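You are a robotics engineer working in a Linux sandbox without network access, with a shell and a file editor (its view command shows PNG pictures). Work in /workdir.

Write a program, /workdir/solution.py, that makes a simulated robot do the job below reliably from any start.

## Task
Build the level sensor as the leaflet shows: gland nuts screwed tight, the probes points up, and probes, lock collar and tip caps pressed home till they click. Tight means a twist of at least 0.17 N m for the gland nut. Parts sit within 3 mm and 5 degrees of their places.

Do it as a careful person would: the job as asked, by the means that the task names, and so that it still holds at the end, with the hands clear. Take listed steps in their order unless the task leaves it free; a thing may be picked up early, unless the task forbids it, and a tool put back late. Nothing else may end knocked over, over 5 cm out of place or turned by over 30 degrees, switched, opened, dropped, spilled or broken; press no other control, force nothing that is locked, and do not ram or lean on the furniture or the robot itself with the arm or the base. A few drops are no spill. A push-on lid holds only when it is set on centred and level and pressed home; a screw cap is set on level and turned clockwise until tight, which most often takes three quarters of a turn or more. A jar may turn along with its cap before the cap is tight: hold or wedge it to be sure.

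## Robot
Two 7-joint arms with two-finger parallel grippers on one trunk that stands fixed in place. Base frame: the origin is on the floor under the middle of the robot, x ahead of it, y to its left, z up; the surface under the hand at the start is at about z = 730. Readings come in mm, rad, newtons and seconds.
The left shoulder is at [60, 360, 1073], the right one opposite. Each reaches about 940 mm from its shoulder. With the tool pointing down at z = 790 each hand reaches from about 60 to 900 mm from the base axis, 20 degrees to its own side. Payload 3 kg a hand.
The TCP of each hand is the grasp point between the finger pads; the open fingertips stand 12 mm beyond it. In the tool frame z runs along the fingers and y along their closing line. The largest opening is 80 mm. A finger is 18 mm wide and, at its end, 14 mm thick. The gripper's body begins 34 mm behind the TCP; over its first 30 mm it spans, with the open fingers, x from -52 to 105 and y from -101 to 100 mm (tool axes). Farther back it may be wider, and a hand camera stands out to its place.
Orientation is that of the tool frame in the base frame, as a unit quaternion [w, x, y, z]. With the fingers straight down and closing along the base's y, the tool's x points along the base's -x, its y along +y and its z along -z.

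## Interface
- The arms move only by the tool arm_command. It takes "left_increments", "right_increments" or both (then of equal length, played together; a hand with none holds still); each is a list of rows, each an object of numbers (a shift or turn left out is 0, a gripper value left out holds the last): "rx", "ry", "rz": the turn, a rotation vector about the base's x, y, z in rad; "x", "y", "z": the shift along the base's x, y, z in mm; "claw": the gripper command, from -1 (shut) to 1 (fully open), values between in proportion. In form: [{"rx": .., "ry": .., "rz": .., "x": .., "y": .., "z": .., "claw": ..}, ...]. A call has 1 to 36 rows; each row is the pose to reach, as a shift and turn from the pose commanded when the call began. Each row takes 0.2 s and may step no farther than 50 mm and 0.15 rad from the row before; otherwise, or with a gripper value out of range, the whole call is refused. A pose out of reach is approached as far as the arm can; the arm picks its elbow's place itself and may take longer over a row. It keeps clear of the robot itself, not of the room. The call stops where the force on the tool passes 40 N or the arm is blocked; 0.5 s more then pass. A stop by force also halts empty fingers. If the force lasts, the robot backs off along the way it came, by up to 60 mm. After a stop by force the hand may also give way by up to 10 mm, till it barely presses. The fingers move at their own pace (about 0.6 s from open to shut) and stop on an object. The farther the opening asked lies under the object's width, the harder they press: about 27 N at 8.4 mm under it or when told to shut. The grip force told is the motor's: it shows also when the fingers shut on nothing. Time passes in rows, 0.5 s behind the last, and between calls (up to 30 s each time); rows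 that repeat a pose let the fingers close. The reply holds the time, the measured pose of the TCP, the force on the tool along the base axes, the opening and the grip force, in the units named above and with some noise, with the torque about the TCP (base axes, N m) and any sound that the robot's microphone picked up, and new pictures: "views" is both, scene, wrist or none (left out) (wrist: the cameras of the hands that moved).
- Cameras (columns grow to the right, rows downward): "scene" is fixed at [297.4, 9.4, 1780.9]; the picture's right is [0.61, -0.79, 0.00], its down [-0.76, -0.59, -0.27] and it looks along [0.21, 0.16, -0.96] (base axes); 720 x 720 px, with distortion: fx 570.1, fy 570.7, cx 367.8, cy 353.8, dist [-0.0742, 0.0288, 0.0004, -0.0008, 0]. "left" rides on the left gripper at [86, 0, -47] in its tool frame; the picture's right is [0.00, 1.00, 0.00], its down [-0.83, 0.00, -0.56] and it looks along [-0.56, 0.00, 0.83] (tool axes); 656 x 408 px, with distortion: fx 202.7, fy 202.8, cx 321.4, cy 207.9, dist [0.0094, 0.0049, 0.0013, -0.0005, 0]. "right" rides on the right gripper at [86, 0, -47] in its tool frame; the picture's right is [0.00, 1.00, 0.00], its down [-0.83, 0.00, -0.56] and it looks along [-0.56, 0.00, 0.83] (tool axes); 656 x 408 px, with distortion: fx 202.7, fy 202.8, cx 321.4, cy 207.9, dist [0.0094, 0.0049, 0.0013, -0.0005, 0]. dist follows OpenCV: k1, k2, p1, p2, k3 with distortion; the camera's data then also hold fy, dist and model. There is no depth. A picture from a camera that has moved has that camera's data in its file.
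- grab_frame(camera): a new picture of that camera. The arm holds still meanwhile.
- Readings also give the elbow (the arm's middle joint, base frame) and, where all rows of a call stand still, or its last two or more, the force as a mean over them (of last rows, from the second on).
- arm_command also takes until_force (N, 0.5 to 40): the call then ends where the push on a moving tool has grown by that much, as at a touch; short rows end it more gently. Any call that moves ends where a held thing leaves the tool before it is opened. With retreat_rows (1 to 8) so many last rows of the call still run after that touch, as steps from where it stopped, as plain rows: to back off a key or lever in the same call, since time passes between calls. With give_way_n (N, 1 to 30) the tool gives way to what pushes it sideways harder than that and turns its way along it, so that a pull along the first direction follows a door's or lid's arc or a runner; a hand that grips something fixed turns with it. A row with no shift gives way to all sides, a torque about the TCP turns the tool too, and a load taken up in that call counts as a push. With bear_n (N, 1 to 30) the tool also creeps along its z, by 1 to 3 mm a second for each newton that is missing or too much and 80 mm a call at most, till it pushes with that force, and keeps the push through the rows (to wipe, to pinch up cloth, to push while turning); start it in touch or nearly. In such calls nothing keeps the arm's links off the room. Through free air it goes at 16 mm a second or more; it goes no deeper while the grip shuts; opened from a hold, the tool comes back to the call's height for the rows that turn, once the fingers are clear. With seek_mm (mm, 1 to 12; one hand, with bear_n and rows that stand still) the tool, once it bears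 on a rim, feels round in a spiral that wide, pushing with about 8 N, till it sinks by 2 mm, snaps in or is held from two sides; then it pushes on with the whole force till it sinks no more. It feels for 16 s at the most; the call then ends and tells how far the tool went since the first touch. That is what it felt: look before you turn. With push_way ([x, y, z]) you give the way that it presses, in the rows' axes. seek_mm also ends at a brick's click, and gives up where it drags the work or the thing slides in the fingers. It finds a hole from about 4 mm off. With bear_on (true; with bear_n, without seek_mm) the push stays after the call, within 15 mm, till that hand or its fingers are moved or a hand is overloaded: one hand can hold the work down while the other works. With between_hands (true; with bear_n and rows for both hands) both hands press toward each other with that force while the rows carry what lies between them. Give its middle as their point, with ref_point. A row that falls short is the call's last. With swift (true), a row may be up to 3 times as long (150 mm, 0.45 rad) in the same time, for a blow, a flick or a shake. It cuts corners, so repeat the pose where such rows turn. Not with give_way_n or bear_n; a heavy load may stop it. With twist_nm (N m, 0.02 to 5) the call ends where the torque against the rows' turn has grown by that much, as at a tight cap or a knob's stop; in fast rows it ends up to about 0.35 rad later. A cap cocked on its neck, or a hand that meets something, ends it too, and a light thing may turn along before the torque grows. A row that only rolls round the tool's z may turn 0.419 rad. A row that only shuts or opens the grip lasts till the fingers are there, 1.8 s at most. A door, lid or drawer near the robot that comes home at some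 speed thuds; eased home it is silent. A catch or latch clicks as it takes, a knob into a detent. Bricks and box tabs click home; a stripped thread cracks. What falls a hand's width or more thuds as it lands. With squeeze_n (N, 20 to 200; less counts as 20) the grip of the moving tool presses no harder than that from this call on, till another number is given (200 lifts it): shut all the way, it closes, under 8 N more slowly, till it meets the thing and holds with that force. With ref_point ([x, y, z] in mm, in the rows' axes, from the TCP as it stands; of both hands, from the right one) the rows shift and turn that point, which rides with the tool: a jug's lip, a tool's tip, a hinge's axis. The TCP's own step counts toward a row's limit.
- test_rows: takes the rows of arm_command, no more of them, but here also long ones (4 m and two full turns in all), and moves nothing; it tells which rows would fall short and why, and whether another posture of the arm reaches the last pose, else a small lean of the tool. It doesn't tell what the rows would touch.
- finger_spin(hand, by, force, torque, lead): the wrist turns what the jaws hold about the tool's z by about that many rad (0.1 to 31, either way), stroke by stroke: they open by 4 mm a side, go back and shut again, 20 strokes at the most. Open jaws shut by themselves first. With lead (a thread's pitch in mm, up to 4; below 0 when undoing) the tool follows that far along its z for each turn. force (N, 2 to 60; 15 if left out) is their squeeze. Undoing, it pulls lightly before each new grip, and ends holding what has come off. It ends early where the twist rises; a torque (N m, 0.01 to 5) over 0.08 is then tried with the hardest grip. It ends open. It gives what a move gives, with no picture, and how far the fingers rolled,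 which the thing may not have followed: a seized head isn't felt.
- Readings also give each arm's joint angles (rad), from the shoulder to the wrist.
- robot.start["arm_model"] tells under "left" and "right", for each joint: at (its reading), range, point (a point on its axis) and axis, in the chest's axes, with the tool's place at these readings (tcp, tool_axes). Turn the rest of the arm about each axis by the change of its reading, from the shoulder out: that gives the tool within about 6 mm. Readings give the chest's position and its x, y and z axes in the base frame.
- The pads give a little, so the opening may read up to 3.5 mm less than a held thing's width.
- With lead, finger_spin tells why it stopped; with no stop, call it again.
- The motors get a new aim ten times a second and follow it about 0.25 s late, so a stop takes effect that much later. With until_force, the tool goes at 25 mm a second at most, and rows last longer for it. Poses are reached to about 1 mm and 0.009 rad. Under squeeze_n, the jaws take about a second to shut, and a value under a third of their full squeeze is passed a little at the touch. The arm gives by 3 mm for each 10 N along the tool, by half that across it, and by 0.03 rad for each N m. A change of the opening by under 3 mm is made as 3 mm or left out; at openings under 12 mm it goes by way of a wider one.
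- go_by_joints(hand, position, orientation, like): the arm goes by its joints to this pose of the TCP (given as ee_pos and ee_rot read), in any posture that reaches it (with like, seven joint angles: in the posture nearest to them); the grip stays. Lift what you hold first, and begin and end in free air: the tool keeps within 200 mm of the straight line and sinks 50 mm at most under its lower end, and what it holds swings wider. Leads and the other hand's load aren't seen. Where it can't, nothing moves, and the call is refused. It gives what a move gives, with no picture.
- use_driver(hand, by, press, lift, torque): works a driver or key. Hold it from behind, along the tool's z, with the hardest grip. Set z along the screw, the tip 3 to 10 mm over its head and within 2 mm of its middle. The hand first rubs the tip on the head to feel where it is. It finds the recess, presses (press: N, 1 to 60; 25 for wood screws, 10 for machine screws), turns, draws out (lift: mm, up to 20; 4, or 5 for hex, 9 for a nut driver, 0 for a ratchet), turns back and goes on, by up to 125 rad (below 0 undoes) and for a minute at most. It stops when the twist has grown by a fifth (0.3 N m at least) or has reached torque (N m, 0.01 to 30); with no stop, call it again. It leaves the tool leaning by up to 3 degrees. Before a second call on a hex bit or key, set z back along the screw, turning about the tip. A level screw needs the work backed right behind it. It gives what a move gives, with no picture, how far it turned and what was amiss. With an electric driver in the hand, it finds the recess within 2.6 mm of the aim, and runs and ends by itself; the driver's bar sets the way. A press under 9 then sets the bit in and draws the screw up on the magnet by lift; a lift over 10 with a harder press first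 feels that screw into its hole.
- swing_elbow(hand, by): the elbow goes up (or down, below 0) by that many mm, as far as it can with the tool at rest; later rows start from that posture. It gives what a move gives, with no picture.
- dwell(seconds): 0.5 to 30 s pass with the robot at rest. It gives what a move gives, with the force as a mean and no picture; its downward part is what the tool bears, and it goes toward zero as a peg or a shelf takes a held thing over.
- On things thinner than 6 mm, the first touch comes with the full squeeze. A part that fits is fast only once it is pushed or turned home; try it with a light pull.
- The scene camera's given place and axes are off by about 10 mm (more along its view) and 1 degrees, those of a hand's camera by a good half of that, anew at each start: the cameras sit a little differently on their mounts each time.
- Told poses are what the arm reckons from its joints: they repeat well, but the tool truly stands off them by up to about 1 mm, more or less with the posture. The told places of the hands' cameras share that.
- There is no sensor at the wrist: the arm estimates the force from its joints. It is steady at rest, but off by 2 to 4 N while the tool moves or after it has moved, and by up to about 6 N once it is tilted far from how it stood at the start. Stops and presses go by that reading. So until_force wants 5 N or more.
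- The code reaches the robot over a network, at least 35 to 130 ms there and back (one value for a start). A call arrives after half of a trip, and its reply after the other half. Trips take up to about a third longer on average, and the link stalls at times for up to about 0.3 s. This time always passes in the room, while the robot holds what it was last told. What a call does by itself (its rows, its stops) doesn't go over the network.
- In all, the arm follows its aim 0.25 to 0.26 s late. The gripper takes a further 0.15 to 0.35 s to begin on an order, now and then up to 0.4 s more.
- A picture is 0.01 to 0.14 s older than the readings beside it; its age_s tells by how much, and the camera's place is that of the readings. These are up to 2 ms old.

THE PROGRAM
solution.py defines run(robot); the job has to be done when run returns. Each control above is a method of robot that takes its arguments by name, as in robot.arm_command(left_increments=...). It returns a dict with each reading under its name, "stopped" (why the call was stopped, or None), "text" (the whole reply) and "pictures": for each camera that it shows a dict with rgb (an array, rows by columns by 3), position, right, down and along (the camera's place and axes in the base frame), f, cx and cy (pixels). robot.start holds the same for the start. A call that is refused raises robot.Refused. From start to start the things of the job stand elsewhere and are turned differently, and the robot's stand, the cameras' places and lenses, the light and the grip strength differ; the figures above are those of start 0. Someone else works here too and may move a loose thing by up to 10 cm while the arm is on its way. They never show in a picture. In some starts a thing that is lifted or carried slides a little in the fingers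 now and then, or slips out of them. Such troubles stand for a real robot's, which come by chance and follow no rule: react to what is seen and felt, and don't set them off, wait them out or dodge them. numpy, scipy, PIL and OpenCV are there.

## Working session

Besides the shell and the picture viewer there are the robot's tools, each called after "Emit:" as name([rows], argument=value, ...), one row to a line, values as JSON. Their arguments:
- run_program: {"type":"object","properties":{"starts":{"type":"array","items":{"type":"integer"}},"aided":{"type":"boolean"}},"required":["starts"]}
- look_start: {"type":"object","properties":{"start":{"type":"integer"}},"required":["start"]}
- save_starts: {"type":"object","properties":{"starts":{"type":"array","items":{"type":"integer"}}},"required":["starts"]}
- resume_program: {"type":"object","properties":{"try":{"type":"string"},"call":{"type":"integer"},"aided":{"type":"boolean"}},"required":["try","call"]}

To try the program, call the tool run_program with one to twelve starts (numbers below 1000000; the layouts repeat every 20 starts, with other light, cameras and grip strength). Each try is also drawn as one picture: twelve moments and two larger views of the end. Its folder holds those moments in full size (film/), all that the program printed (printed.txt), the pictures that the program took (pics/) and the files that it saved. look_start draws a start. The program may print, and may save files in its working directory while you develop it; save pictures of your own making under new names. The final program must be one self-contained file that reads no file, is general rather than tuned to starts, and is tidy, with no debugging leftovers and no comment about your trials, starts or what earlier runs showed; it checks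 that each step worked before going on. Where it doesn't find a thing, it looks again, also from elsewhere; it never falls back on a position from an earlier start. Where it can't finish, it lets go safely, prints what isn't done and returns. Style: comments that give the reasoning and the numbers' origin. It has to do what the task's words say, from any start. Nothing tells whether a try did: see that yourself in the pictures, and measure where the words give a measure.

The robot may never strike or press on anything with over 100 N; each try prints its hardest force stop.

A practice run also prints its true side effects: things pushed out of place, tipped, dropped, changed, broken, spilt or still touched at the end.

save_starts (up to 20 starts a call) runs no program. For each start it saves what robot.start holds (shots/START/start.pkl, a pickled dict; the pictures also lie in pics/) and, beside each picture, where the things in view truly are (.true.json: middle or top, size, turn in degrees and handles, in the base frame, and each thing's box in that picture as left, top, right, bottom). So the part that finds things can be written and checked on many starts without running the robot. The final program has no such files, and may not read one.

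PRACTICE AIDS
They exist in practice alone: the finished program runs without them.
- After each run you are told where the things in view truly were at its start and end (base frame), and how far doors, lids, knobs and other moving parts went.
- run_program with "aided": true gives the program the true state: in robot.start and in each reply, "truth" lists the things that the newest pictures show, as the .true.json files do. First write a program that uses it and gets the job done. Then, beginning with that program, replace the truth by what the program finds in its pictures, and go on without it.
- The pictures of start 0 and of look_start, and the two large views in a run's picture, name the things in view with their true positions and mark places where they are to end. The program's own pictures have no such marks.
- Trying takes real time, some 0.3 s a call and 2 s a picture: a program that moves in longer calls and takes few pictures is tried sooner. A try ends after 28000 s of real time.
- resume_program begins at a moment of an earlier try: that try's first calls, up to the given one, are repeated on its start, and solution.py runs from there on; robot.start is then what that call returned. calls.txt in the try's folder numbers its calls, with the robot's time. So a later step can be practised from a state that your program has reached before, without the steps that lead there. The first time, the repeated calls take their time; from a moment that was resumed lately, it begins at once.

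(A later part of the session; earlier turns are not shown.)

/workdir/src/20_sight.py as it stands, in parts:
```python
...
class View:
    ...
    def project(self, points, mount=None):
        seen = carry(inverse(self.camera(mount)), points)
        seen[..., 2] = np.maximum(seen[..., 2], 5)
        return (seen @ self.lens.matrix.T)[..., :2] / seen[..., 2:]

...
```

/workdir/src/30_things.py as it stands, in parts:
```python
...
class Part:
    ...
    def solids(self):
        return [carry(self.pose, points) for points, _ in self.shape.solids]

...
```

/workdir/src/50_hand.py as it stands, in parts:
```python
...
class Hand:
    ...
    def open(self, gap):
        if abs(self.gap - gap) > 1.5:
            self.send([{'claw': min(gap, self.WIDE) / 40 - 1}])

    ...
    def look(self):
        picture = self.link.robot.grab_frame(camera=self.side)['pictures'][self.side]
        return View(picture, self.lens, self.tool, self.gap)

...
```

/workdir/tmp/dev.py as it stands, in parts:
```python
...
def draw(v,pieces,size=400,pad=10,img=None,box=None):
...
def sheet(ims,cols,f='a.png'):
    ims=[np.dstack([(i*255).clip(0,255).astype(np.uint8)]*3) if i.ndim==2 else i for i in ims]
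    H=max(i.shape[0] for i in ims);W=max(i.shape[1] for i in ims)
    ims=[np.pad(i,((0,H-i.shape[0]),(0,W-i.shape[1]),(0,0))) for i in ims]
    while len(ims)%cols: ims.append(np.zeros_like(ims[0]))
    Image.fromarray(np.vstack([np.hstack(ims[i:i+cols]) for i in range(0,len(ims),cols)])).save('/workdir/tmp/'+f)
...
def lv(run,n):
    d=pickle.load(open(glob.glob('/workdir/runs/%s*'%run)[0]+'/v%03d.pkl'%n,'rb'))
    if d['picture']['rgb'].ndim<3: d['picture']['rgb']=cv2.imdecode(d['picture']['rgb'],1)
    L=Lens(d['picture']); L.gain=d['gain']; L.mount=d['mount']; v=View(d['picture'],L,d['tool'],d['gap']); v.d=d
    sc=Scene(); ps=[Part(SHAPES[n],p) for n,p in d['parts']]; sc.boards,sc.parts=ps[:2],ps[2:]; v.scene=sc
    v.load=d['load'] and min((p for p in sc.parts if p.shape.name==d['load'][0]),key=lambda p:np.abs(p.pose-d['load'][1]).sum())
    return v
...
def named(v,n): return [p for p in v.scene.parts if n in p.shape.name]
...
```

Emit:
run_program(starts=[0,21,22,24,27,28,34,37], aided=true)

```text
start 0: the program ran to its end; ended at 696 s after 408 calls; force stops 0; side effects: lp nut3 is still touched; picture: runs/013_start0/film.png
truly, at the start (base frame, mm): sensor head middle [614.0, 273.0, 762.0], turned -13.0 degrees; flange gasket middle [491.0, 619.0, 753.0], turned -92.0 degrees; mounting plate middle [563.0, 616.0, 753.0], turned -92.0 degrees; yellow sleeve middle [645.0, -40.0, 800.0], turned -90.0 degrees; red sleeve middle [645.0, -95.0, 800.0], turned -90.0 degrees; green sleeve middle [645.0, 15.0, 800.0], turned -90.0 degrees; spacer bar middle [575.0, 35.0, 755.0], turned -90.0 degrees; gland nut middle [528.0, 70.0, 748.0], turned 132.0 degrees; ground probe middle [641.0, 699.0, 842.0], turned -92.0 degrees; tip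 cap middle [483.0, -65.0, 750.0], turned -90.0 degrees; gland nut middle [728.0, 63.0, 739.0], turned -113.0 degrees; ground probe middle [639.0, 649.0, 842.0], turned -92.0 degrees; tip cap middle [473.0, -143.0, 736.0], turned -89.0 degrees; gland nut middle [702.0, -39.0, 742.0], turned -87.0 degrees; ground probe middle [637.0, 599.0, 842.0], turned -92.0 degrees; tip cap middle [612.0, -118.0, 745.0], turned 35.0 degrees
truly, at the end (base frame, mm): sensor head middle [468.0, 190.0, 762.0], turned 0.0 degrees; mounting plate middle [458.0, 190.0, 780.0], turned 179.0 degrees; yellow sleeve middle [645.0, -40.0, 800.0], turned -90.0 degrees; red sleeve middle [645.0, -95.0, 800.0], turned -90.0 degrees; green sleeve middle [645.0, 15.0, 800.0], turned -90.0 degrees; spacer bar middle [575.0, 35.0, 755.0], turned -90.0 degrees; gland nut middle [505.0, 190.0, 792.0], turned 64.0 degrees; ground probe middle [641.0, 699.0, 842.0], turned -92.0 degrees; tip cap middle [483.0, -65.0, 750.0], turned -90.0 degrees; gland nut middle [459.0, 190.0, 792.0], turned 15.0 degrees; ground probe middle [639.0, 649.0, 842.0], turned -92.0 degrees; tip cap middle [473.0, -143.0, 736.0], turned -89.0 degrees; gland nut middle [728.0, -181.0, 770.0], turned 109.0 degrees; ground probe middle [637.0, 599.0, 842.0], turned -92.0 degrees; tip cap middle [614.0, -115.0, 745.0], turned 42.0 degrees; lock collar middle [514.0, -68.0, 744.0], turned -134.0 degrees
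Trying again: the gland nut is no longer where it was.
Trying again: the right arm was stopped: stopped in row 13 (right hand): the arm was blocked; the commanded pose is now the measured one.
Trying again: the right arm was stopped: stopped in row 2 (right hand): the arm was blocked (hand on something outside); the commanded pose is now the measured one.
Trying again: the right arm was stopped: stopped in row 2 (right hand): the arm was blocked (hand on something outside); the commanded pose is now the measured one.
Trying again: the right arm was stopped: stopped in row 2 (right hand): the arm was blocked (hand on something outside); the commanded pose is now the measured one.
Trying again: the right arm was stopped: stopped in row 2 (right hand): the arm was blocked (hand on something outside); the commanded pose is now the measured one.
Trying again: the right arm was stopped: stopped in row 2 (right hand): the arm was blocked (hand on something outside); the commanded pose is now the measured one.
Trying again: the right arm was stopped: stopped in row 2 (right hand): the arm was blocked (hand on something outside); the commanded pose is now the measured one.
Trying again: the right arm was stopped: stopped in row 2 (right hand): the arm was blocked (hand on something outside); the commanded pose is now the measured one.
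Could not clear the right hand: the right arm was stopped: stopped in row 2 (right hand): the arm was blocked (hand on something outside); the commanded pose is now the measured one.
Not done: gland nut on the outer stud; probe at the cable gland; probe in the middle; probe on the outer stud; yellow sleeve on the outer stud; red sleeve in the middle; green sleeve at the cable gland; spacer bar; lock collar in the middle; tip cap at the cable gland; tip cap in the middle; tip cap on the outer stud.

start 21: the program ran to its end; ended at 1323 s after 919 calls; force stops 1, the hardest at 50 N; side effects: cr black hose b was pushed out of place; picture: runs/013_start21/film.png
truly, at the start (base frame, mm): sensor head middle [709.0, 312.0, 762.0], turned 134.0 degrees; flange gasket middle [543.0, 615.0, 753.0], turned -90.0 degrees; mounting plate middle [615.0, 615.0, 753.0], turned -90.0 degrees; yellow sleeve middle [695.0, -40.0, 800.0], turned -90.0 degrees; red sleeve middle [695.0, -95.0, 800.0], turned -90.0 degrees; green sleeve middle [695.0, 15.0, 800.0], turned -90.0 degrees; spacer bar middle [625.0, 35.0, 755.0], turned -90.0 degrees; gland nut middle [478.0, 83.0, 748.0], turned 16.0 degrees; ground probe middle [689.0, 700.0, 842.0], turned -90.0 degrees; tip cap middle [576.0, -28.0, 745.0], turned 7.0 degrees; gland nut middle [714.0, 60.0, 748.0], turned 98.0 degrees; ground probe middle [689.0, 650.0, 842.0], turned -90.0 degrees; tip cap middle [731.0, -141.0, 736.0], turned -96.0 degrees; gland nut middle [639.0, -145.0, 742.0], turned -180.0 degrees; ground probe middle [689.0, 600.0, 842.0], turned -90.0 degrees; tip cap middle [452.0, -82.0, 736.0], turned 124.0 degrees
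truly, at the end (base frame, mm): sensor head middle [498.0, 125.0, 762.0], turned 161.0 degrees; flange gasket middle [506.0, 122.0, 776.0], turned -19.0 degrees; mounting plate middle [506.0, 122.0, 780.0], turned 161.0 degrees; yellow sleeve middle [704.0, -87.0, 800.0], turned -85.0 degrees; red sleeve middle [709.0, -142.0, 800.0], turned -84.0 degrees; green sleeve middle [699.0, -33.0, 800.0], turned -85.0 degrees; spacer bar middle [627.0, -19.0, 755.0], turned -84.0 degrees; gland nut middle [463.0, 137.0, 792.0], turned -14.0 degrees; ground probe middle [802.0, 787.0, 842.0], turned -117.0 degrees; tip cap middle [587.0, -86.0, 745.0], turned 30.0 degrees; gland nut middle [507.0, 122.0, 792.0], turned 67.0 degrees; ground probe middle [825.0, 741.0, 842.0], turned -129.0 degrees; tip cap middle [740.0, -201.0, 736.0], turned 90.0 degrees; gland nut middle [550.0, 107.0, 792.0], turned -152.0 degrees; ground probe middle [848.0, 699.0, 842.0], turned -178.0 degrees; tip cap middle [452.0, -82.0, 736.0], turned 124.0 degrees
Trying again: the left arm was stopped: stopped in row 6 (left hand): the force on the tool passed its limit at 50 N (the readings are from after the stop); the commanded pose is now the measured one.
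Trying again: no probe is to be seen.
Trying again: what looked like a probe is none.
Trying again: no probe is to be seen.
Trying again: no probe is to be seen.
Trying again: no probe is to be seen.
Trying again: no probe is to be seen.
Trying again: no probe is to be seen.
Trying again: no probe is to be seen.
Not done: probe at the cable gland; probe in the middle; probe on the outer stud; yellow sleeve on the outer stud; red sleeve in the middle; green sleeve at the cable gland; spacer bar; lock collar in the middle; tip cap at the cable gland; tip cap in the middle; tip cap on the outer stud.

start 22: the program ran to its end; ended at 876 s after 473 calls; force stops 8, the hardest at 54 N; side effects: none; picture: runs/013_start22/film.png
truly, at the start (base frame, mm): sensor head middle [574.0, 221.0, 762.0], turned 107.0 degrees; flange gasket middle [493.0, 565.0, 753.0], turned -90.0 degrees; mounting plate middle [565.0, 565.0, 753.0], turned -90.0 degrees; yellow sleeve middle [645.0, -90.0, 800.0], turned -90.0 degrees; red sleeve middle [645.0, -145.0, 800.0], turned -90.0 degrees; green sleeve middle [645.0, -35.0, 800.0], turned -90.0 degrees; spacer bar middle [575.0, -15.0, 755.0], turned -90.0 degrees; gland nut middle [657.0, 35.0, 748.0], turned 75.0 degrees; ground probe middle [639.0, 650.0, 842.0], turned -90.0 degrees; tip cap middle [527.0, -118.0, 745.0], turned -25.0 degrees; gland nut middle [491.0, 16.0, 748.0], turned -109.0 degrees; ground probe middle [639.0, 600.0, 842.0], turned -90.0 degrees; tip cap middle [521.0, -188.0, 740.0], turned -84.0 degrees; gland nut middle [700.0, -146.0, 742.0], turned 94.0 degrees; ground probe middle [639.0, 550.0, 842.0], turned -90.0 degrees; tip cap middle [465.0, -65.0, 745.0], turned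 7.0 degrees
truly, at the end (base frame, mm): sensor head middle [450.0, 156.0, 762.0], turned -179.0 degrees; flange gasket middle [459.0, 156.0, 776.0], turned 2.0 degrees; mounting plate middle [459.0, 156.0, 780.0], turned 2.0 degrees; yellow sleeve middle [645.0, -90.0, 800.0], turned -90.0 degrees; red sleeve middle [645.0, -145.0, 800.0], turned -90.0 degrees; green sleeve middle [645.0, -35.0, 800.0], turned -90.0 degrees; spacer bar middle [575.0, -15.0, 755.0], turned -90.0 degrees; gland nut middle [460.0, 156.0, 792.0], turned 142.0 degrees; ground probe middle [551.0, 712.0, 842.0], turned -68.0 degrees; tip cap middle [527.0, -118.0, 745.0], turned -25.0 degrees; gland nut middle [414.0, 155.0, 792.0], turned -115.0 degrees; ground probe middle [566.0, 663.0, 842.0], turned -69.0 degrees; tip cap middle [521.0, -188.0, 740.0], turned -84.0 degrees; gland nut middle [506.0, 158.0, 792.0], turned -146.0 degrees; ground probe middle [584.0, 618.0, 842.0], turned -48.0 degrees; tip cap middle [465.0, -65.0, 745.0], turned 7.0 degrees
Trying again: what looked like a probe is none.
Trying again: the left arm was stopped: stopped in row 8 (left hand): the force on the tool passed its limit at 54 N (the readings are from after the stop); the commanded pose is now the measured one.
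Trying again: the left arm was stopped: stopped in row 8 (left hand): the force on the tool passed its limit at 44 N (the readings are from after the stop); the commanded pose is now the measured one.
Trying again: the left arm was stopped: stopped in row 3 (left hand): the force on the tool passed its limit at 40 N (the readings are from after the stop); the commanded pose is now the measured one.
Trying again: the left arm was stopped: stopped in row 3 (left hand): the force on the tool passed its limit at 45 N (the readings are from after the stop); the commanded pose is now the measured one.
Trying again: the left arm was stopped: stopped in row 3 (left hand): the force on the tool passed its limit at 51 N (the readings are from after the stop); the commanded pose is now the measured one.
Trying again: the left arm was stopped: stopped in row 3 (left hand): the force on the tool passed its limit at 53 N (the readings are from after the stop); the commanded pose is now the measured one.
Trying again: the left arm was stopped: stopped in row 3 (left hand): the force on the tool passed its limit at 44 N (the readings are from after the stop); the commanded pose is now the measured one.
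Trying again: the left arm was stopped: stopped in row 3 (left hand): the force on the tool passed its limit at 45 N (the readings are from after the stop); the commanded pose is now the measured one.
Not done: probe at the cable gland; probe in the middle; probe on the outer stud; yellow sleeve on the outer stud; red sleeve in the middle; green sleeve at the cable gland; spacer bar; lock collar in the middle; tip cap at the cable gland; tip cap in the middle; tip cap on the outer stud.

start 24: the program ran to its end; ended at 546 s after 472 calls; force stops 1, the hardest at 40 N; side effects: none; picture: runs/013_start24/film.png
truly, at the start (base frame, mm): sensor head middle [625.0, 45.0, 762.0], turned 172.0 degrees; flange gasket middle [493.0, 415.0, 753.0], turned -90.0 degrees; mounting plate middle [565.0, 415.0, 753.0], turned -90.0 degrees; yellow sleeve middle [645.0, -240.0, 800.0], turned -90.0 degrees; red sleeve middle [645.0, -295.0, 800.0], turned -90.0 degrees; green sleeve middle [645.0, -185.0, 800.0], turned -90.0 degrees; spacer bar middle [575.0, -165.0, 755.0], turned -90.0 degrees; gland nut middle [521.0, -56.0, 739.0], turned -13.0 degrees; ground probe middle [639.0, 500.0, 842.0], turned -90.0 degrees; tip cap middle [512.0, -260.0, 745.0], turned -56.0 degrees; gland nut middle [416.0, -162.0, 744.0], turned 76.0 degrees; ground probe middle [639.0, 450.0, 842.0], turned -90.0 degrees; tip cap middle [430.0, -249.0, 745.0], turned -107.0 degrees; gland nut middle [586.0, -311.0, 748.0], turned -85.0 degrees; ground probe middle [639.0, 400.0, 842.0], turned -90.0 degrees; tip cap middle [628.0, -343.0, 736.0], turned -87.0 degrees
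truly, at the end (base frame, mm): sensor head middle [452.0, 123.0, 762.0], turned -180.0 degrees; flange gasket middle [462.0, 122.0, 776.0], turned 0.0 degrees; mounting plate middle [462.0, 124.0, 780.0], turned 0.0 degrees; yellow sleeve middle [645.0, -240.0, 800.0], turned -90.0 degrees; red sleeve middle [645.0, -295.0, 800.0], turned -90.0 degrees; green sleeve middle [645.0, -185.0, 800.0], turned -90.0 degrees; spacer bar middle [575.0, -165.0, 755.0], turned -90.0 degrees; gland nut middle [416.0, 122.0, 792.0], turned -22.0 degrees; ground probe middle [640.0, 500.0, 842.0], turned -90.0 degrees; tip cap middle [510.0, -262.0, 745.0], turned -131.0 degrees; gland nut middle [436.0, -425.0, 739.0], turned -151.0 degrees; ground probe middle [640.0, 450.0, 842.0], turned -90.0 degrees; tip cap middle [430.0, -251.0, 745.0], turned -70.0 degrees; gland nut middle [586.0, -311.0, 748.0], turned -85.0 degrees; ground probe middle [640.0, 400.0, 842.0], turned -90.0 degrees; tip cap middle [628.0, -343.0, 736.0], turned -87.0 degrees
Trying again: the left arm was stopped: stopped in row 1 (left hand): the force on the tool passed its limit at 40 N (the readings are from after the stop); the commanded pose is now the measured one.
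Trying again: the mounting plate slipped out of the fingers.
Trying again: the right arm found no way to where it has to go.
Trying again: the right arm found no way to where it has to go.
Trying again: the right arm found no way to where it has to go.
Trying again: the right arm found no way to where it has to go.
Trying again: the right arm found no way to where it has to go.
Trying again: the right arm found no way to where it has to go.
Trying again: the right arm found no way to where it has to go.
Trying again: the right arm found no way to where it has to go.
Could not clear the right hand: the right arm found no way to where it has to go.
Not done: gland nut in the middle; gland nut on the outer stud; probe at the cable gland; probe in the middle; probe on the outer stud; yellow sleeve on the outer stud; red sleeve in the middle; green sleeve at the cable gland; spacer bar; lock collar in the middle; tip cap at the cable gland; tip cap in the middle; tip cap on the outer stud.

start 27: the program ran to its end; ended at 480 s after 323 calls; force stops 0; side effects: none; picture: runs/013_start27/film.png
truly, at the start (base frame, mm): sensor head middle [510.0, 305.0, 762.0], turned 70.0 degrees; flange gasket middle [393.0, 565.0, 753.0], turned -90.0 degrees; mounting plate middle [465.0, 565.0, 753.0], turned -90.0 degrees; yellow sleeve middle [545.0, -90.0, 800.0], turned -90.0 degrees; red sleeve middle [545.0, -145.0, 800.0], turned -90.0 degrees; green sleeve middle [545.0, -35.0, 800.0], turned -90.0 degrees; spacer bar middle [475.0, -15.0, 755.0], turned -90.0 degrees; gland nut middle [313.0, -38.0, 739.0], turned -74.0 degrees; ground probe middle [540.0, 650.0, 842.0], turned -90.0 degrees; tip cap middle [354.0, -90.0, 745.0], turned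 -95.0 degrees; gland nut middle [624.0, -5.0, 739.0], turned -14.0 degrees; ground probe middle [539.0, 600.0, 842.0], turned -90.0 degrees; tip cap middle [507.0, -167.0, 745.0], turned 19.0 degrees; gland nut middle [344.0, -160.0, 748.0], turned 103.0 degrees; ground probe middle [540.0, 550.0, 842.0], turned -90.0 degrees; tip cap middle [574.0, -148.0, 745.0], turned -175.0 degrees
truly, at the end (base frame, mm): sensor head middle [430.0, 195.0, 762.0], turned -1.0 degrees; flange gasket middle [421.0, 196.0, 776.0], turned 179.0 degrees; mounting plate middle [420.0, 195.0, 780.0], turned 179.0 degrees; yellow sleeve middle [545.0, -90.0, 800.0], turned -90.0 degrees; red sleeve middle [545.0, -145.0, 800.0], turned -90.0 degrees; green sleeve middle [545.0, -35.0, 800.0], turned -90.0 degrees; spacer bar middle [475.0, -15.0, 755.0], turned -90.0 degrees; gland nut middle [466.0, 195.0, 792.0], turned -85.0 degrees; tip cap middle [354.0, -90.0, 745.0], turned -177.0 degrees; gland nut middle [624.0, -5.0, 739.0], turned -14.0 degrees; tip cap middle [507.0, -167.0, 745.0], turned -62.0 degrees; gland nut middle [344.0, -160.0, 748.0], turned 103.0 degrees; tip cap middle [574.0, -148.0, 745.0], turned -95.0 degrees; lock collar middle [435.0, -91.0, 744.0], turned 51.0 degrees; rod board middle [455.0, 565.0, 751.0], turned -90.0 degrees
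Trying again: the right arm found no way to where it has to go.
Trying again: the right arm found no way to where it has to go.
Trying again: the right arm found no way to where it has to go.
Trying again: the right arm found no way to where it has to go.
Trying again: the right arm found no way to where it has to go.
Trying again: the right arm found no way to where it has to go.
Trying again: the right arm found no way to where it has to go.
Trying again: the right arm found no way to where it has to go.
Trying again: the right arm found no way to where it has to go.
Not done: gland nut in the middle; gland nut on the outer stud; probe at the cable gland; probe in the middle; probe on the outer stud; yellow sleeve on the outer stud; red sleeve in the middle; green sleeve at the cable gland; spacer bar; lock collar in the middle; tip cap at the cable gland; tip cap in the middle; tip cap on the outer stud.

start 28: the program ran to its end; ended at 1395 s after 951 calls; force stops 2, the hardest at 51 N; side effects: cr red hose b was pushed out of place; cr black hose b was pushed out of place; cr red hose a was pushed out of place; cr black hose a was pushed out of place; cr blue hose b was pushed out of place; picture: runs/013_start28/film.png
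truly, at the start (base frame, mm): sensor head middle [704.0, 289.0, 762.0], turned -144.0 degrees; flange gasket middle [593.0, 565.0, 753.0], turned -90.0 degrees; mounting plate middle [665.0, 565.0, 753.0], turned -90.0 degrees; yellow sleeve middle [745.0, -90.0, 800.0], turned -90.0 degrees; red sleeve middle [745.0, -145.0, 800.0], turned -90.0 degrees; green sleeve middle [745.0, -35.0, 800.0], turned -90.0 degrees; spacer bar middle [675.0, -15.0, 755.0], turned -90.0 degrees; gland nut middle [562.0, 82.0, 743.0], turned 33.0 degrees; ground probe middle [739.0, 650.0, 842.0], turned -90.0 degrees; tip cap middle [557.0, -82.0, 745.0], turned -140.0 degrees; gland nut middle [623.0, 94.0, 739.0], turned -60.0 degrees; ground probe middle [739.0, 600.0, 842.0], turned -90.0 degrees; tip cap middle [628.0, -37.0, 745.0], turned 119.0 degrees; gland nut middle [514.0, -45.0, 743.0], turned -162.0 degrees; ground probe middle [739.0, 550.0, 842.0], turned -90.0 degrees; tip cap middle [806.0, -52.0, 736.0], turned 6.0 degrees
truly, at the end (base frame, mm): sensor head middle [473.0, 26.0, 762.0], turned 158.0 degrees; mounting plate middle [481.0, 22.0, 780.0], turned 158.0 degrees; yellow sleeve middle [725.0, -139.0, 800.0], turned -68.0 degrees; red sleeve middle [746.0, -189.0, 800.0], turned -67.0 degrees; green sleeve middle [704.0, -88.0, 800.0], turned -68.0 degrees; spacer bar middle [632.0, -95.0, 755.0], turned -68.0 degrees; gland nut middle [439.0, 40.0, 792.0], turned -138.0 degrees; ground probe middle [651.0, 337.0, 842.0], turned -44.0 degrees; tip cap middle [546.0, -203.0, 745.0], turned -121.0 degrees; gland nut middle [482.0, 23.0, 792.0], turned -47.0 degrees; ground probe middle [694.0, 317.0, 842.0], turned 11.0 degrees; tip cap middle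 [597.0, -134.0, 745.0], turned 141.0 degrees; gland nut middle [525.0, 6.0, 792.0], turned -66.0 degrees; ground probe middle [739.0, 294.0, 842.0], turned -112.0 degrees; tip cap middle [806.0, -52.0, 736.0], turned 6.0 degrees; lock collar middle [690.0, -179.0, 744.0], turned -109.0 degrees
Trying again: the gland nut slipped out of the fingers.
Trying again: the gland nut slipped out of the fingers.
Trying again: the left arm was stopped: stopped in row 6 (left hand): the force on the tool passed its limit at 46 N (the readings are from after the stop); the commanded pose is now the measured one.
Trying again: the left arm was stopped: stopped in row 5 (left hand): the force on the tool passed its limit at 51 N (the readings are from after the stop); the commanded pose is now the measured one.
Trying again: no probe is to be seen.
Trying again: no probe is to be seen.
Trying again: no probe is to be seen.
Trying again: no probe is to be seen.
Trying again: no probe is to be seen.
Trying again: no probe is to be seen.
Trying again: no probe is to be seen.
Not done: probe at the cable gland; probe in the middle; probe on the outer stud; yellow sleeve on the outer stud; red sleeve in the middle; green sleeve at the cable gland; spacer bar; lock collar in the middle; tip cap at the cable gland; tip cap in the middle; tip cap on the outer stud.

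start 34: the program ran to its end; ended at 1158 s after 697 calls; force stops 0; side effects: cr black hose b was pushed out of place; cr black hose a was pushed out of place; picture: runs/013_start34/film.png
truly, at the start (base frame, mm): sensor head middle [699.0, 207.0, 762.0], turned -169.0 degrees; flange gasket middle [549.0, 471.0, 753.0], turned -92.0 degrees; mounting plate middle [621.0, 468.0, 753.0], turned -92.0 degrees; yellow sleeve middle [695.0, -190.0, 800.0], turned -90.0 degrees; red sleeve middle [695.0, -245.0, 800.0], turned -90.0 degrees; green sleeve middle [695.0, -135.0, 800.0], turned -90.0 degrees; spacer bar middle [625.0, -115.0, 755.0], turned -90.0 degrees; gland nut middle [525.0, -97.0, 748.0], turned 25.0 degrees; ground probe middle [699.0, 550.0, 842.0], turned -92.0 degrees; tip cap middle [601.0, -192.0, 745.0], turned 17.0 degrees; gland nut middle [545.0, -18.0, 743.0], turned -140.0 degrees; ground probe middle [697.0, 500.0, 842.0], turned -92.0 degrees; tip cap middle [457.0, -204.0, 736.0], turned -176.0 degrees; gland nut middle [690.0, -292.0, 743.0], turned -15.0 degrees; ground probe middle [695.0, 451.0, 842.0], turned -92.0 degrees; tip cap middle [636.0, -278.0, 745.0], turned 108.0 degrees
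truly, at the end (base frame, mm): sensor head middle [499.0, 122.0, 762.0], turned 179.0 degrees; flange gasket middle [508.0, 121.0, 776.0], turned -1.0 degrees; mounting plate middle [508.0, 122.0, 780.0], turned 0.0 degrees; yellow sleeve middle [695.0, -190.0, 800.0], turned -90.0 degrees; red sleeve middle [695.0, -245.0, 800.0], turned -90.0 degrees; green sleeve middle [695.0, -135.0, 800.0], turned -90.0 degrees; spacer bar middle [625.0, -115.0, 755.0], turned -90.0 degrees; gland nut middle [509.0, 122.0, 792.0], turned 48.0 degrees; ground probe middle [879.0, 484.0, 845.0], turned -136.0 degrees; tip cap middle [601.0, -192.0, 745.0], turned 17.0 degrees; gland nut middle [463.0, 123.0, 792.0], turned -144.0 degrees; ground probe middle [848.0, 444.0, 845.0], turned -135.0 degrees; tip cap middle [457.0, -204.0, 736.0], turned -176.0 degrees; gland nut middle [555.0, 121.0, 792.0], turned 0.0 degrees; ground probe middle [816.0, 404.0, 845.0], turned -123.0 degrees; tip cap middle [636.0, -278.0, 745.0], turned 108.0 degrees
Trying again: the gasket slipped out of the fingers.
Trying again: what looked like a probe is none.
Trying again: no probe is to be seen.
Trying again: what looked like a probe is none.
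Trying again: the left arm found no way to where it has to go.
Trying again: the left arm found no way to where it has to go.
Trying again: the left arm found no way to where it has to go.
Trying again: the left arm found no way to where it has to go.
Trying again: the left arm found no way to where it has to go.
Trying again: the left arm found no way to where it has to go.
Not done: probe at the cable gland; probe in the middle; probe on the outer stud; yellow sleeve on the outer stud; red sleeve in the middle; green sleeve at the cable gland; spacer bar; lock collar in the middle; tip cap at the cable gland; tip cap in the middle; tip cap on the outer stud.

start 37: the program ran to its end; ended at 1584 s after 1022 calls; force stops 2, the hardest at 50 N; side effects: cr black hose a was pushed out of place; cr red hose a was pushed out of place; cr black hose b was pushed out of place; cr red hose b was pushed out of place; cr black hose was pushed out of place; cr red hose was pushed out of place; picture: runs/013_start37/film.png
truly, at the start (base frame, mm): sensor head middle [608.0, 250.0, 762.0], turned -146.0 degrees; flange gasket middle [548.0, 575.0, 753.0], turned -95.0 degrees; mounting plate middle [620.0, 569.0, 753.0], turned -95.0 degrees; yellow sleeve middle [695.0, -90.0, 800.0], turned -90.0 degrees; red sleeve middle [695.0, -145.0, 800.0], turned -90.0 degrees; green sleeve middle [695.0, -35.0, 800.0], turned -90.0 degrees; spacer bar middle [625.0, -15.0, 755.0], turned -90.0 degrees; gland nut middle [783.0, 42.0, 739.0], turned -159.0 degrees; ground probe middle [702.0, 646.0, 842.0], turned -95.0 degrees; tip cap middle [533.0, -115.0, 750.0], turned -90.0 degrees; gland nut middle [464.0, 4.0, 743.0], turned 21.0 degrees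; ground probe middle [697.0, 596.0, 842.0], turned -95.0 degrees; tip cap middle [654.0, -197.0, 736.0], turned -110.0 degrees; gland nut middle [756.0, -69.0, 742.0], turned -96.0 degrees; ground probe middle [693.0, 547.0, 842.0], turned -95.0 degrees; tip cap middle [481.0, -74.0, 745.0], turned 100.0 degrees
truly, at the end (base frame, mm): sensor head middle [748.0, 65.0, 762.0], turned 178.0 degrees; flange gasket middle [757.0, 65.0, 776.0], turned -1.0 degrees; mounting plate middle [756.0, 65.0, 780.0], turned 178.0 degrees; yellow sleeve middle [725.0, -133.0, 800.0], turned -92.0 degrees; red sleeve middle [724.0, -188.0, 800.0], turned -92.0 degrees; green sleeve middle [727.0, -77.0, 800.0], turned -92.0 degrees; spacer bar middle [654.0, -53.0, 755.0], turned -91.0 degrees; gland nut middle [758.0, 65.0, 792.0], turned -50.0 degrees; ground probe middle [645.0, 287.0, 842.0], turned 110.0 degrees; tip cap middle [562.0, -153.0, 750.0], turned -92.0 degrees; gland nut middle [712.0, 66.0, 792.0], turned 97.0 degrees; ground probe middle [638.0, 336.0, 842.0], turned 49.0 degrees; tip cap middle [660.0, -226.0, 736.0], turned -91.0 degrees; gland nut middle [804.0, 64.0, 792.0], turned -73.0 degrees; ground probe middle [626.0, 385.0, 842.0], turned 138.0 degrees; tip cap middle [512.0, -108.0, 745.0], turned 66.0 degrees
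Trying again: the gland nut on the outer stud did not go in.
Trying again: the left arm was stopped: stopped in row 8 (left hand): the force on the tool passed its limit at 50 N (the readings are from after the stop); the commanded pose is now the measured one.
Trying again: the left arm was stopped: stopped in row 5 (left hand): the force on the tool passed its limit at 48 N (the readings are from after the stop); the commanded pose is now the measured one.
Trying again: no probe is to be seen.
Trying again: no probe is to be seen.
Trying again: no probe is to be seen.
Trying again: no probe is to be seen.
Trying again: no probe is to be seen.
Trying again: no probe is to be seen.
Trying again: no probe is to be seen.
Not done: probe at the cable gland; probe in the middle; probe on the outer stud; yellow sleeve on the outer stud; red sleeve in the middle; green sleeve at the cable gland; spacer bar; lock collar in the middle; tip cap at the cable gland; tip cap in the middle; tip cap on the outer stud.
```

```bash
cd /workdir; tail -6 tmp/mon.txt; cat > tmp/lg.sh <<'E'
#!/bin/bash
# lg.sh run pattern nlines
grep -m1 -A${3:-40} -- "$2" runs/$1*/log.txt | cut -c1-${4:-190}
E
chmod +x tmp/lg.sh; for s in 21 22 34; do echo == $s; tmp/lg.sh 013_start$s "== probe at" 22; done
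```

```text
09:52:09
Mem:            3984         361        3642          13         208        3622
 09:52:09 up  3:14,  0 users,  load average: 0.04, 0.07, 0.12
09:53:09
Mem:            3984         317        3698          13         186        3667
 09:53:09 up  3:15,  0 users,  load average: 0.09, 0.07, 0.11
== 21
 747.7 #357 == probe at the cable gland round 0
 756.5 #362   look v058 left [535.9 188.4 855.4] -0 -0
 759.3 #365   look v059 left [518.2 164.3 856.4] -75 -0
 759.3 #365     fit(track) 0.69 sensor head d [ 1.1 -0.1  0. ]
 759.3 #365   track True [512.6 188.1 730. ] 179.9 []
 764.4 #369   look v060 left [697.1 576.2 943.3] -75 -0
 767.5 #372   look v061 left [714.4 600.9 943.5] 0 0
 767.5 #372   best 0.14 probe [689.9 600.5 839.9] t180 err [-0.1  0.5 -2.1] truetilt 0
 767.5 #372   search
 772.5 #377   look v062 left [620.1 601.2 861.7] -0 -0
 778.9 #382   look v063 left [685.  620.1 920.6] -75 -0
 782.0 #385   look v064 left [668.5 588.9 920.3] -150 0
 782.0 #385   best 0.02 probe [541.8 506.3 838.7] t0 err [-148.2  -93.7   -3.3] truetilt 0
 782.0 #385   best 0.17 probe [612.5 551.2 838.5] t0 err [-77.5 -48.8  -3.5] truetilt 0
 782.0 #385   best 0.13 probe [611.2 507.1 838.5] t0 err [-78.8 -92.9  -3.5] truetilt 0
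 784.2 #388     arm_command  [737.9, 521.4, 897.2] [0.8, 0.3, 0.0] 80.0 stopped in row 6 (left hand): the force on the tool passed its limit at 50 N (the readings are from after the stop); t
 785.7 #388 MISHAP in search the left arm was stopped: stopped in row 6 (left hand): the force on the tool passed its limit at 50 N (the readings are from after the stop); the commanded pose
 785.7 #388 == probe at the cable gland round 1
 785.7 #388   found_in None clicks 0
 788.5 #392   look v065 left [672.  633.3 943.4] -135 0
 791.8 #395   look v066 left [702.6 629.6 943.6] -60 -0
 791.8 #395   best 0.02 probe [688.7 648.5 838.6] t0 err [ 43.7 -27.5  -3.4] truetilt 1
 791.8 #395   search
== 22
 795.5 #397 == probe at the cable gland round 0
 804.2 #402   look v058 left [485.  156.1 855.7] -0 0
 807.2 #405   look v059 left [468.4 131.9 856. ] -75 0
 807.2 #405     fit(track) 0.67 sensor head d [-1.3  0.7  0. ]
 807.2 #405   track True [459.3 156.6 730. ] -178.3 []
 812.0 #409   look v060 left [646.  526.4 943.8] -75 -0
 815.2 #412   look v061 left [664.6 549.9 943.2] 0 0
 815.2 #412   best 0.00 probe [641.4 549.3 837.7] t0 err [ 3.4 -0.7 -4.3] truetilt 1
 815.2 #412   search
 820.2 #417   look v062 left [569.3 550.5 862.3] 0 0
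 826.7 #422   look v063 left [633.8 569.8 920.4] -75 -0
 829.9 #425   look v064 left [618.5 537.  920.2] -150 0
 829.9 #425   best 0.25 probe [723.5 498.6 731.6] t90 err [  85.5  -51.4 -110.4] truetilt 1
 829.9 #425   best 0.42 probe [726.7 446.9 731.5] t90 err [  88.7 -103.1 -110.5] truetilt 1
 829.9 #425   best 0.32 probe [724.7 478.8 731.6] t90 err [  86.7  -71.2 -110.4] truetilt 1
 834.9 #429   look v065 left [666.1 412.5 816.3] -150 0
 842.6 #434   look v066 left [707.1 452.4 815.6] -15 -0
 842.6 #434   best 0.40 probe [725.4 444.5 730.7] t90 err [  87.4 -105.5 -111.3] truetilt 1
 842.6 #434 MISHAP in build_in what looked like a probe is none
 842.6 #434 == probe at the cable gland round 1
 842.6 #434   found_in None clicks 0
 846.5 #438   look v067 left [664.4 594.1 943.6] -15 0
 849.5 #441   look v068 left [639.6 574.6 943.3] -90 0
== 34
 801.1 #383 == probe at the cable gland round 0
 809.2 #388   look v067 left [532.5 121.1 855.6] -0 -0
 812.3 #391   look v068 left [515.4  97.3 856.7] -75 0
 812.3 #391     fit(track) 0.71 sensor head d [0.5 0.4 0. ]
 812.3 #391   track True [508.7 121.6 730. ] 179.2 []
 817.3 #395   look v069 left [701.2 426.1 943.2] -75 -0
 821.5 #399   look v070 left [719.4 450.1 963.3] 0 0
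 821.5 #399   best 0.15 probe [694.8 449.9 839.7] t0 err [-0.2 -0.1 -2.3] truetilt 0
 821.5 #399   search
 825.9 #403   look v071 left [625.3 449.5 862.5] 0 0
 832.6 #408   look v072 left [690.  469.6 919.8] -75 -0
 835.9 #411   look v073 left [673.9 436.9 920.5] -150 -0
 835.9 #411   best 0.16 probe [592.3 392.  838.5] t0 err [-102.7  -58.    -3.5] truetilt 0
 835.9 #411   best 0.05 probe [548.7 367.5 838.4] t0 err [-146.3  -82.5   -3.6] truetilt 0
 835.9 #411   best 0.13 probe [620.  407.7 838.5] t0 err [-75.  -42.3  -3.5] truetilt 0
 839.9 #415   look v074 left [733.8 363.1 862.3] -150 0
 843.2 #418   look v075 left [712.4 375.1 862.1] -75 -0
 849.6 #423   look v076 left [697.1 352.8 862.5] -0 0
 849.6 #423   best 0.40 probe [578.9 502.  838.9] t2 err [-108.1    3.    -3.1] truetilt 0
 849.6 #423   best 0.36 probe [588.1 498.1 841.6] t178 err [-98.9  -0.9  -0.4] truetilt 0
 849.6 #423   best 0.36 probe [610.4 488.9 849.7] t175 err [-76.6 -10.1   7.7] truetilt 0
 853.7 #427   look v077 left [604.2 504.6 939.3] -0 -0
 857.0 #430   look v078 left [586.1 480.1 939.9] -75 -0
```

```bash
cd /workdir && cat > tmp/t12.py <<'E'
exec(open('tmp/dev.py').read())
ims=[]
for run,ns in (('013_start21',(60,61,62)),('013_start22',(60,61,62))):
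    for n in ns:
        v=lv(run,n); ps=named(v,'probe')
        ims+=[np.ascontiguousarray(v.rgb.clip(0,255).astype(np.uint8)[::-1,::-1]), draw(v,[v.project(p.solids[0]) for p in ps],656,box=(0,0,656,408)), v.look('steel')[::-1,::-1]]
sheet(ims[:12],3)
E
python tmp/t12.py
```

```text
(no output)
```

View /workdir/tmp/a.png

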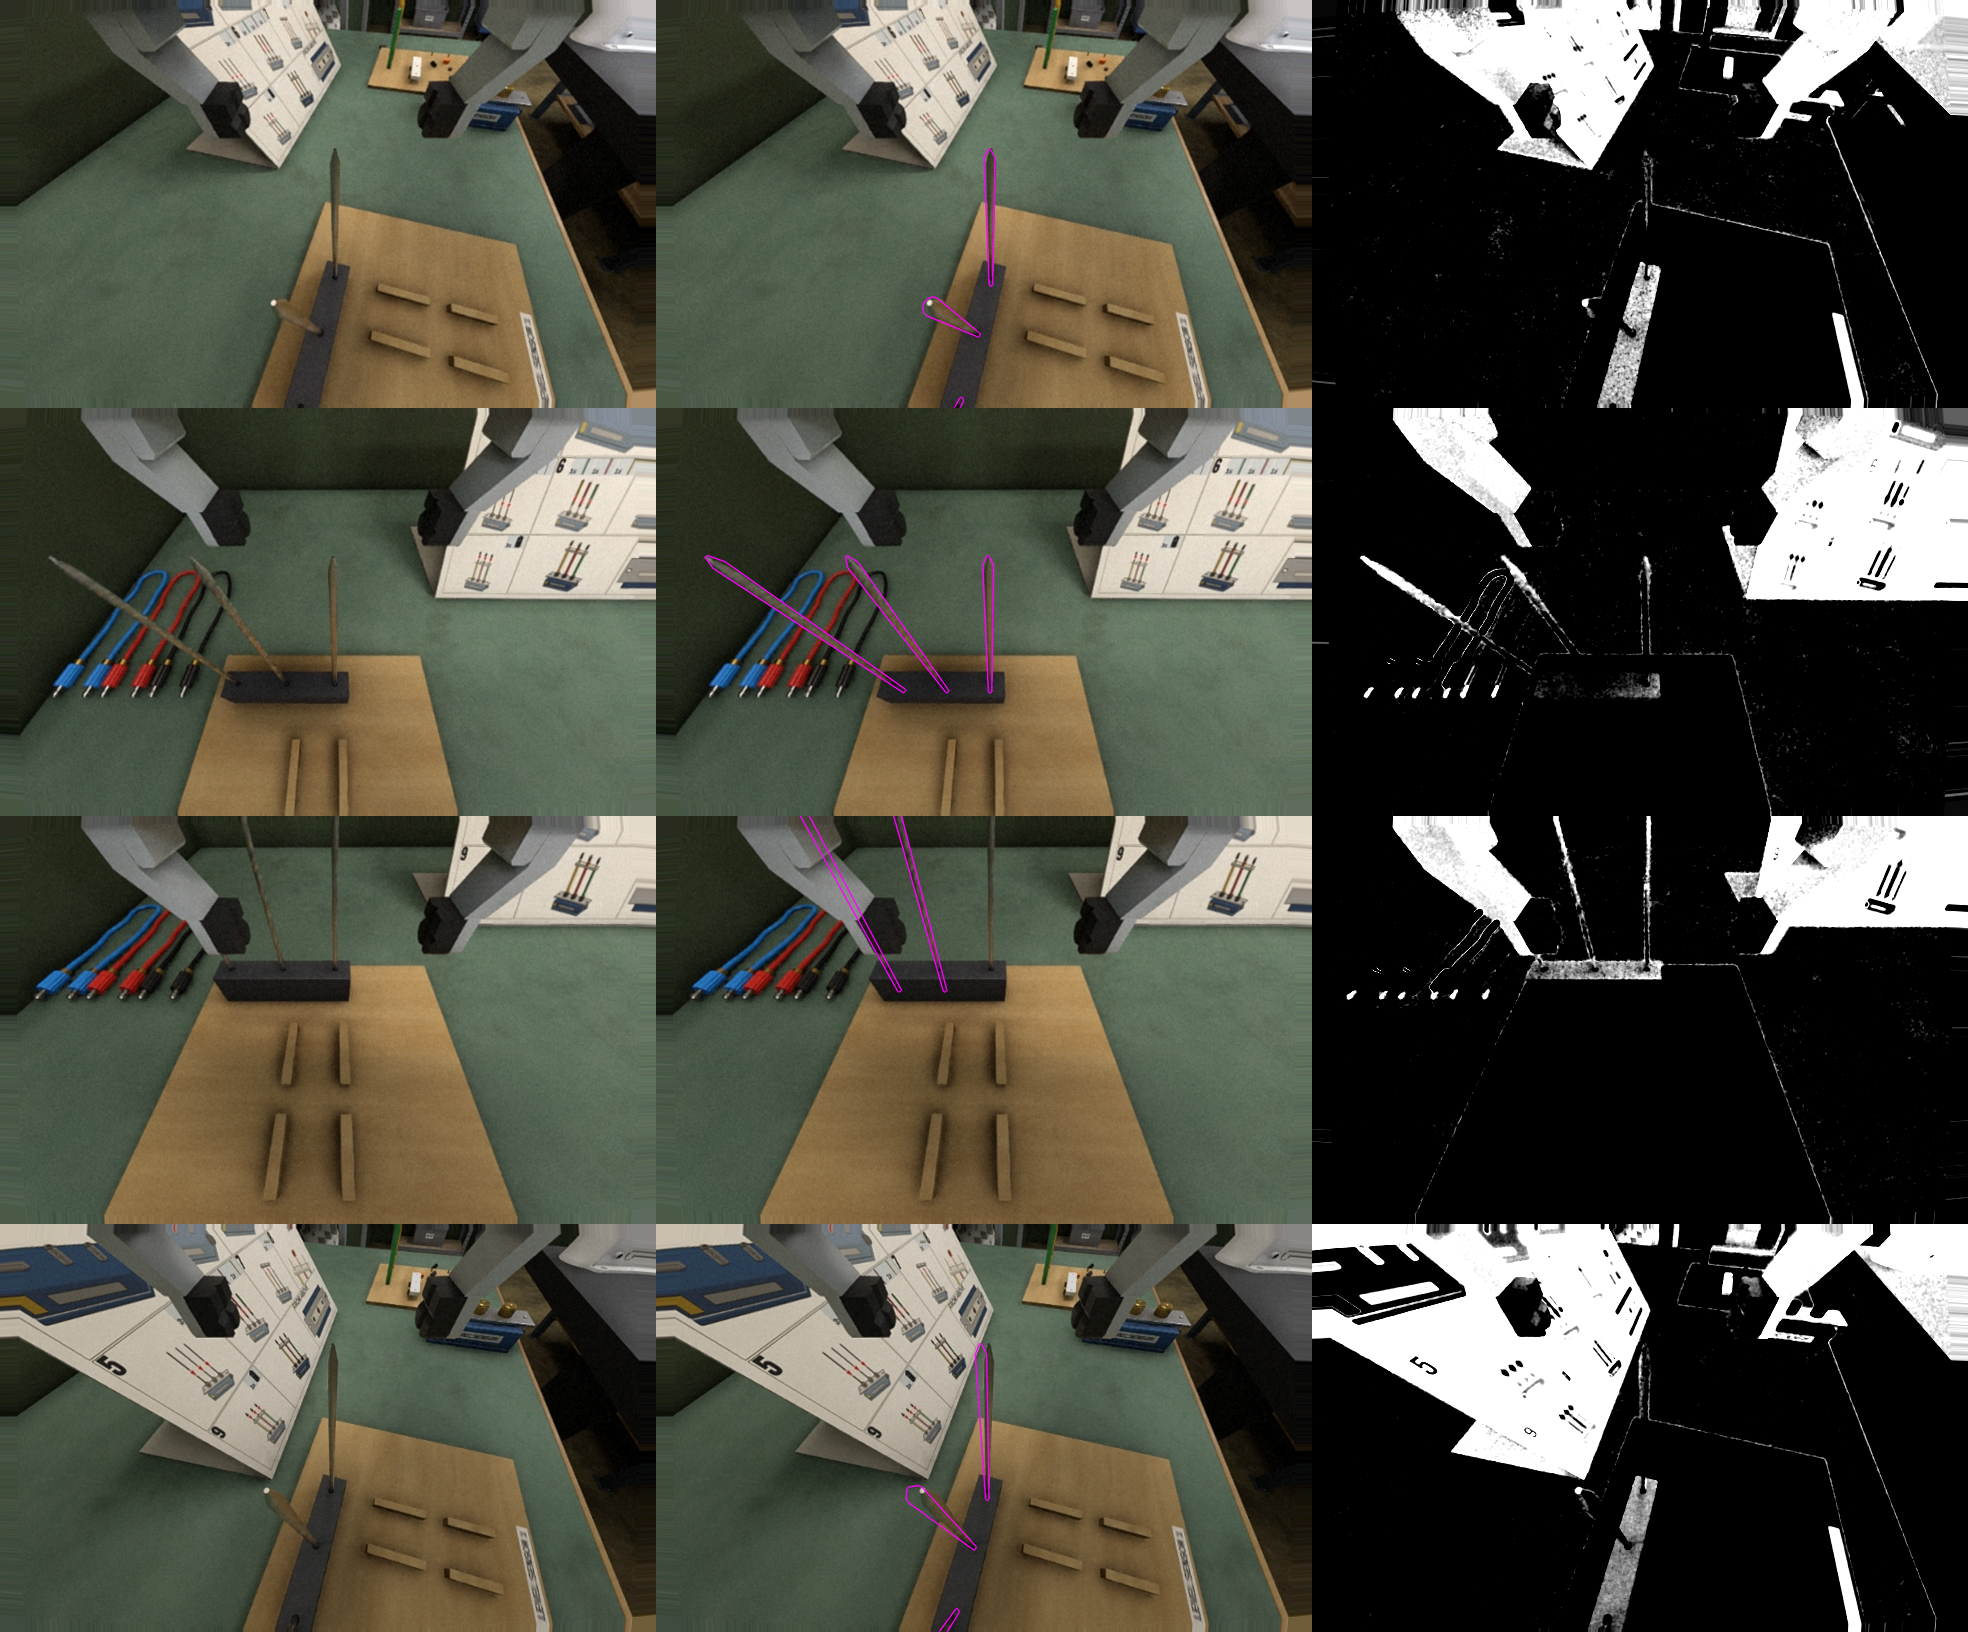

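```bash
cd /workdir && echo == 0; tmp/lg.sh 013_start0 "== gland nut on the outer" 32 | grep -v "look v"; echo == 24;  tmp/lg.sh 013_start24 "== mounting plate round 0" 75 260| grep -v "look v" | head -80
```

```text
== 0
 579.6 #300 == gland nut on the outer stud round 0
 598.1 #315   best 0.75 gland nut [702.1 -39.2 741.6] t90 err [ 0.1 -0.2 -0.4] truetilt 90
 598.1 #315   pick
 609.5 #321     fit(pick) 0.03 gland nut d [-0.8  0.7  0. ]
 609.5 #321 MISHAP in pick the gland nut is no longer where it was
 609.5 #321 == gland nut on the outer stud round 1
 609.5 #321   found_in None clicks 0
 624.6 #334   best 0.03 gland nut [695.5 -38.5 741.6] t90 err [-68.5  53.5  -0.4] truetilt 90
 624.6 #334   search
 635.1 #346   best 0.64 gland nut [764.3 -92.6 741.8] t90 err [ 0.3 -0.6 -0.2] truetilt 90
 635.1 #346   best 0.22 gland nut [776.7 -99.7 724.1] t151 err [ 12.7  -7.7 -17.9] truetilt 90
 649.3 #358   best 0.66 gland nut [764.5 -92.5 742.3] t90 err [ 0.5 -0.5  0.3] truetilt 90
 649.3 #358   pick
 657.4 #364     fit(pick) 0.71 gland nut d [0.1 0.5 0. ]
 663.4 #369   take gland nut [764.5 -91.9 742.3] t90 gap 22.7 stance [764.4 -92.  746.5] 35 -0 grip [-9.1  0.   4.2]
 663.4 #369   set_down
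 663.4 #370    test: right hand would fall short: row 7, 8 (row 7: joint 6 at its end (1 is at the shoulder); short by 36.0 mm and 0.0 rad; another posture of the arm reaches the last pose)
 664.4 #373     arm_command  [732.4, -203.3, 767.1] [1.3, -2.0, -1.7] 22.7 stopped in row 13 (right hand): the arm was blocked; the commanded pose is now the measured one  
 669.6 #374 MISHAP in set_down the right arm was stopped: stopped in row 13 (right hand): the arm was blocked; the commanded pose is now the measured one
== 24
 132.1 #114 == mounting plate round 0
 142.0 #122   best 0.79 mounting plate [564.1 415.7 753.6] t0 err [-0.9  0.7  0.6] truetilt 0
 142.0 #122   pick
 150.9 #128     fit(pick) 0.53 mounting plate d [-0.3 -0.1  0. ]
 154.5 #130   take mounting plate [564.1 415.6 753.6] t0 gap 49.8 stance [564.3 356.4 760.1] -90 0 grip [59.1  0.   9.4]
 154.5 #130   set_down
 161.4 #135     arm_command 6 [492.6, 355.2, 769.3] [-0.9, 0.3, -3.5] 49.8 stopped in row 6 (left hand): TOUCH  
 164.7 #136   release [492.3 356.  769.9] -90 0
 164.7 #136 == mounting plate round 1
 164.7 #136   found_in None clicks 0
 171.5 #144   best 0.78 mounting plate [491.9 414.5 753.1] t1 err [-0.1  0.5  0.1] truetilt 0
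 171.5 #144   pick
 175.8 #148     fit(pick) 0.69 mounting plate d [-0.2  0.2  0. ]
 180.4 #151   take mounting plate [491.6 414.6 753.1] t0 gap 49.8 stance [491.6 414.7 759.8] -90 0 grip [-0.1  0.   9.2]
 180.4 #151   offer
 181.9 #154     arm_command  [481.6, 296.5, 819.6] [-1.3, 1.2, 1.2] 18.9 stopped in row 4 (left hand): the held thing left the tool; the commanded pose is now the measured one  
 185.4 #155 MISHAP in offer the mounting plate slipped out of the fingers
 185.4 #155 == mounting plate round 2
 193.3 #163     fit(track) 0.54 sensor head d [-0.3  1.   0. ]
 193.3 #163   track True [459.9 125.3 730.7] -179.6 []
 193.3 #163   found_in None clicks 0
 198.8 #169   best 0.04 mounting plate [482.  295.2 816.3] t4 err [  0.  -54.8  67.3] truetilt 7
 198.8 #169   search
 206.7 #178   best 0.82 mounting plate [481.3 349.9 747.6] t7 err [-0.7 -0.1 -1.4] truetilt 7
 206.7 #178   best 0.51 mounting plate [487.1 331.9 744.7] t7 err [  5.1 -18.1  -4.3] truetilt 7
 206.7 #178   best 0.82 mounting plate [481.3 349.9 747.6] t7 err [-0.7 -0.1 -1.4] truetilt 7
 212.1 #184   best 0.68 mounting plate [481.7 349.9 747.7] t7 err [-0.3 -0.1 -1.3] truetilt 7
 212.1 #184   pick
 217.5 #189     fit(pick) 0.63 mounting plate d [-0.2  0.1  0. ]
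 224.1 #194   take mounting plate [480.9 349.8 747.7] t7 gap 50.1 stance [481.  349.7 754.3] -72 0 grip [0.5 0.  9.1]
 224.1 #194   offer
 228.8 #198   regard steady 0.46 z 0.39 free 0.54 dfoot [ 0.3  0.1 -0. ] dlean -0.2 err [ 0.1  0.1 -1.5] truetilt 3
 228.8 #198     fit(track) 0.80 sensor head d [-0.3 -2.5  0. ]
 228.8 #198   track True [459.6 122.8 730.7] -180.0 []
 235.2 #204     arm_command 6 [459.2, 123.0, 800.9] [-0.6, -0.1, -2.1] 50.1 stopped in row 5 (left hand): TOUCH  
 240.5 #209     arm_command 6 [461.3, 123.0, 800.8] [-1.2, 0.1, -0.3] 50.1 stopped in row 5 (left hand): TOUCH  
 247.6 #214   lay
 249.8 #216   release [459.6 125.2 788.2] 0 -8
 249.8 #216 == mounting plate round 3
 256.1 #224     fit(track) 0.54 sensor head d [0.9 1.9 0. ]
 256.1 #224   track True [460.6 124.7 730.7] -179.8 []
 256.1 #224   found_in (array([ 0.7, -0.7, -1.1]), 't0.7', 'err [-1.2  0.2  0.1] truetilt 0') clicks 0
 256.1 #224 DONE mounting plate
 256.1 #224 == gland nut at the cable gland round 0
 267.4 #232     fit(track) 0.71 sensor head d [-0.2 -0.6  0. ]
 267.4 #232   track True [460.4 124.  730.7] 179.8 []
 281.1 #244   best 0.70 gland nut [520.1 -55.8 739.5] t0 err [-0.9  0.2  0.5] truetilt 0
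 281.1 #244   pick
 285.9 #248     fit(pick) 0.75 gland nut d [0.2 0.2 0. ]
 289.0 #250   take gland nut [520.3 -55.6 739.5] t0 gap 22.8 stance [520.3 -55.1 748.9] 90 0 grip [ 0.5  0.  18.4]
 289.0 #250   offer
```

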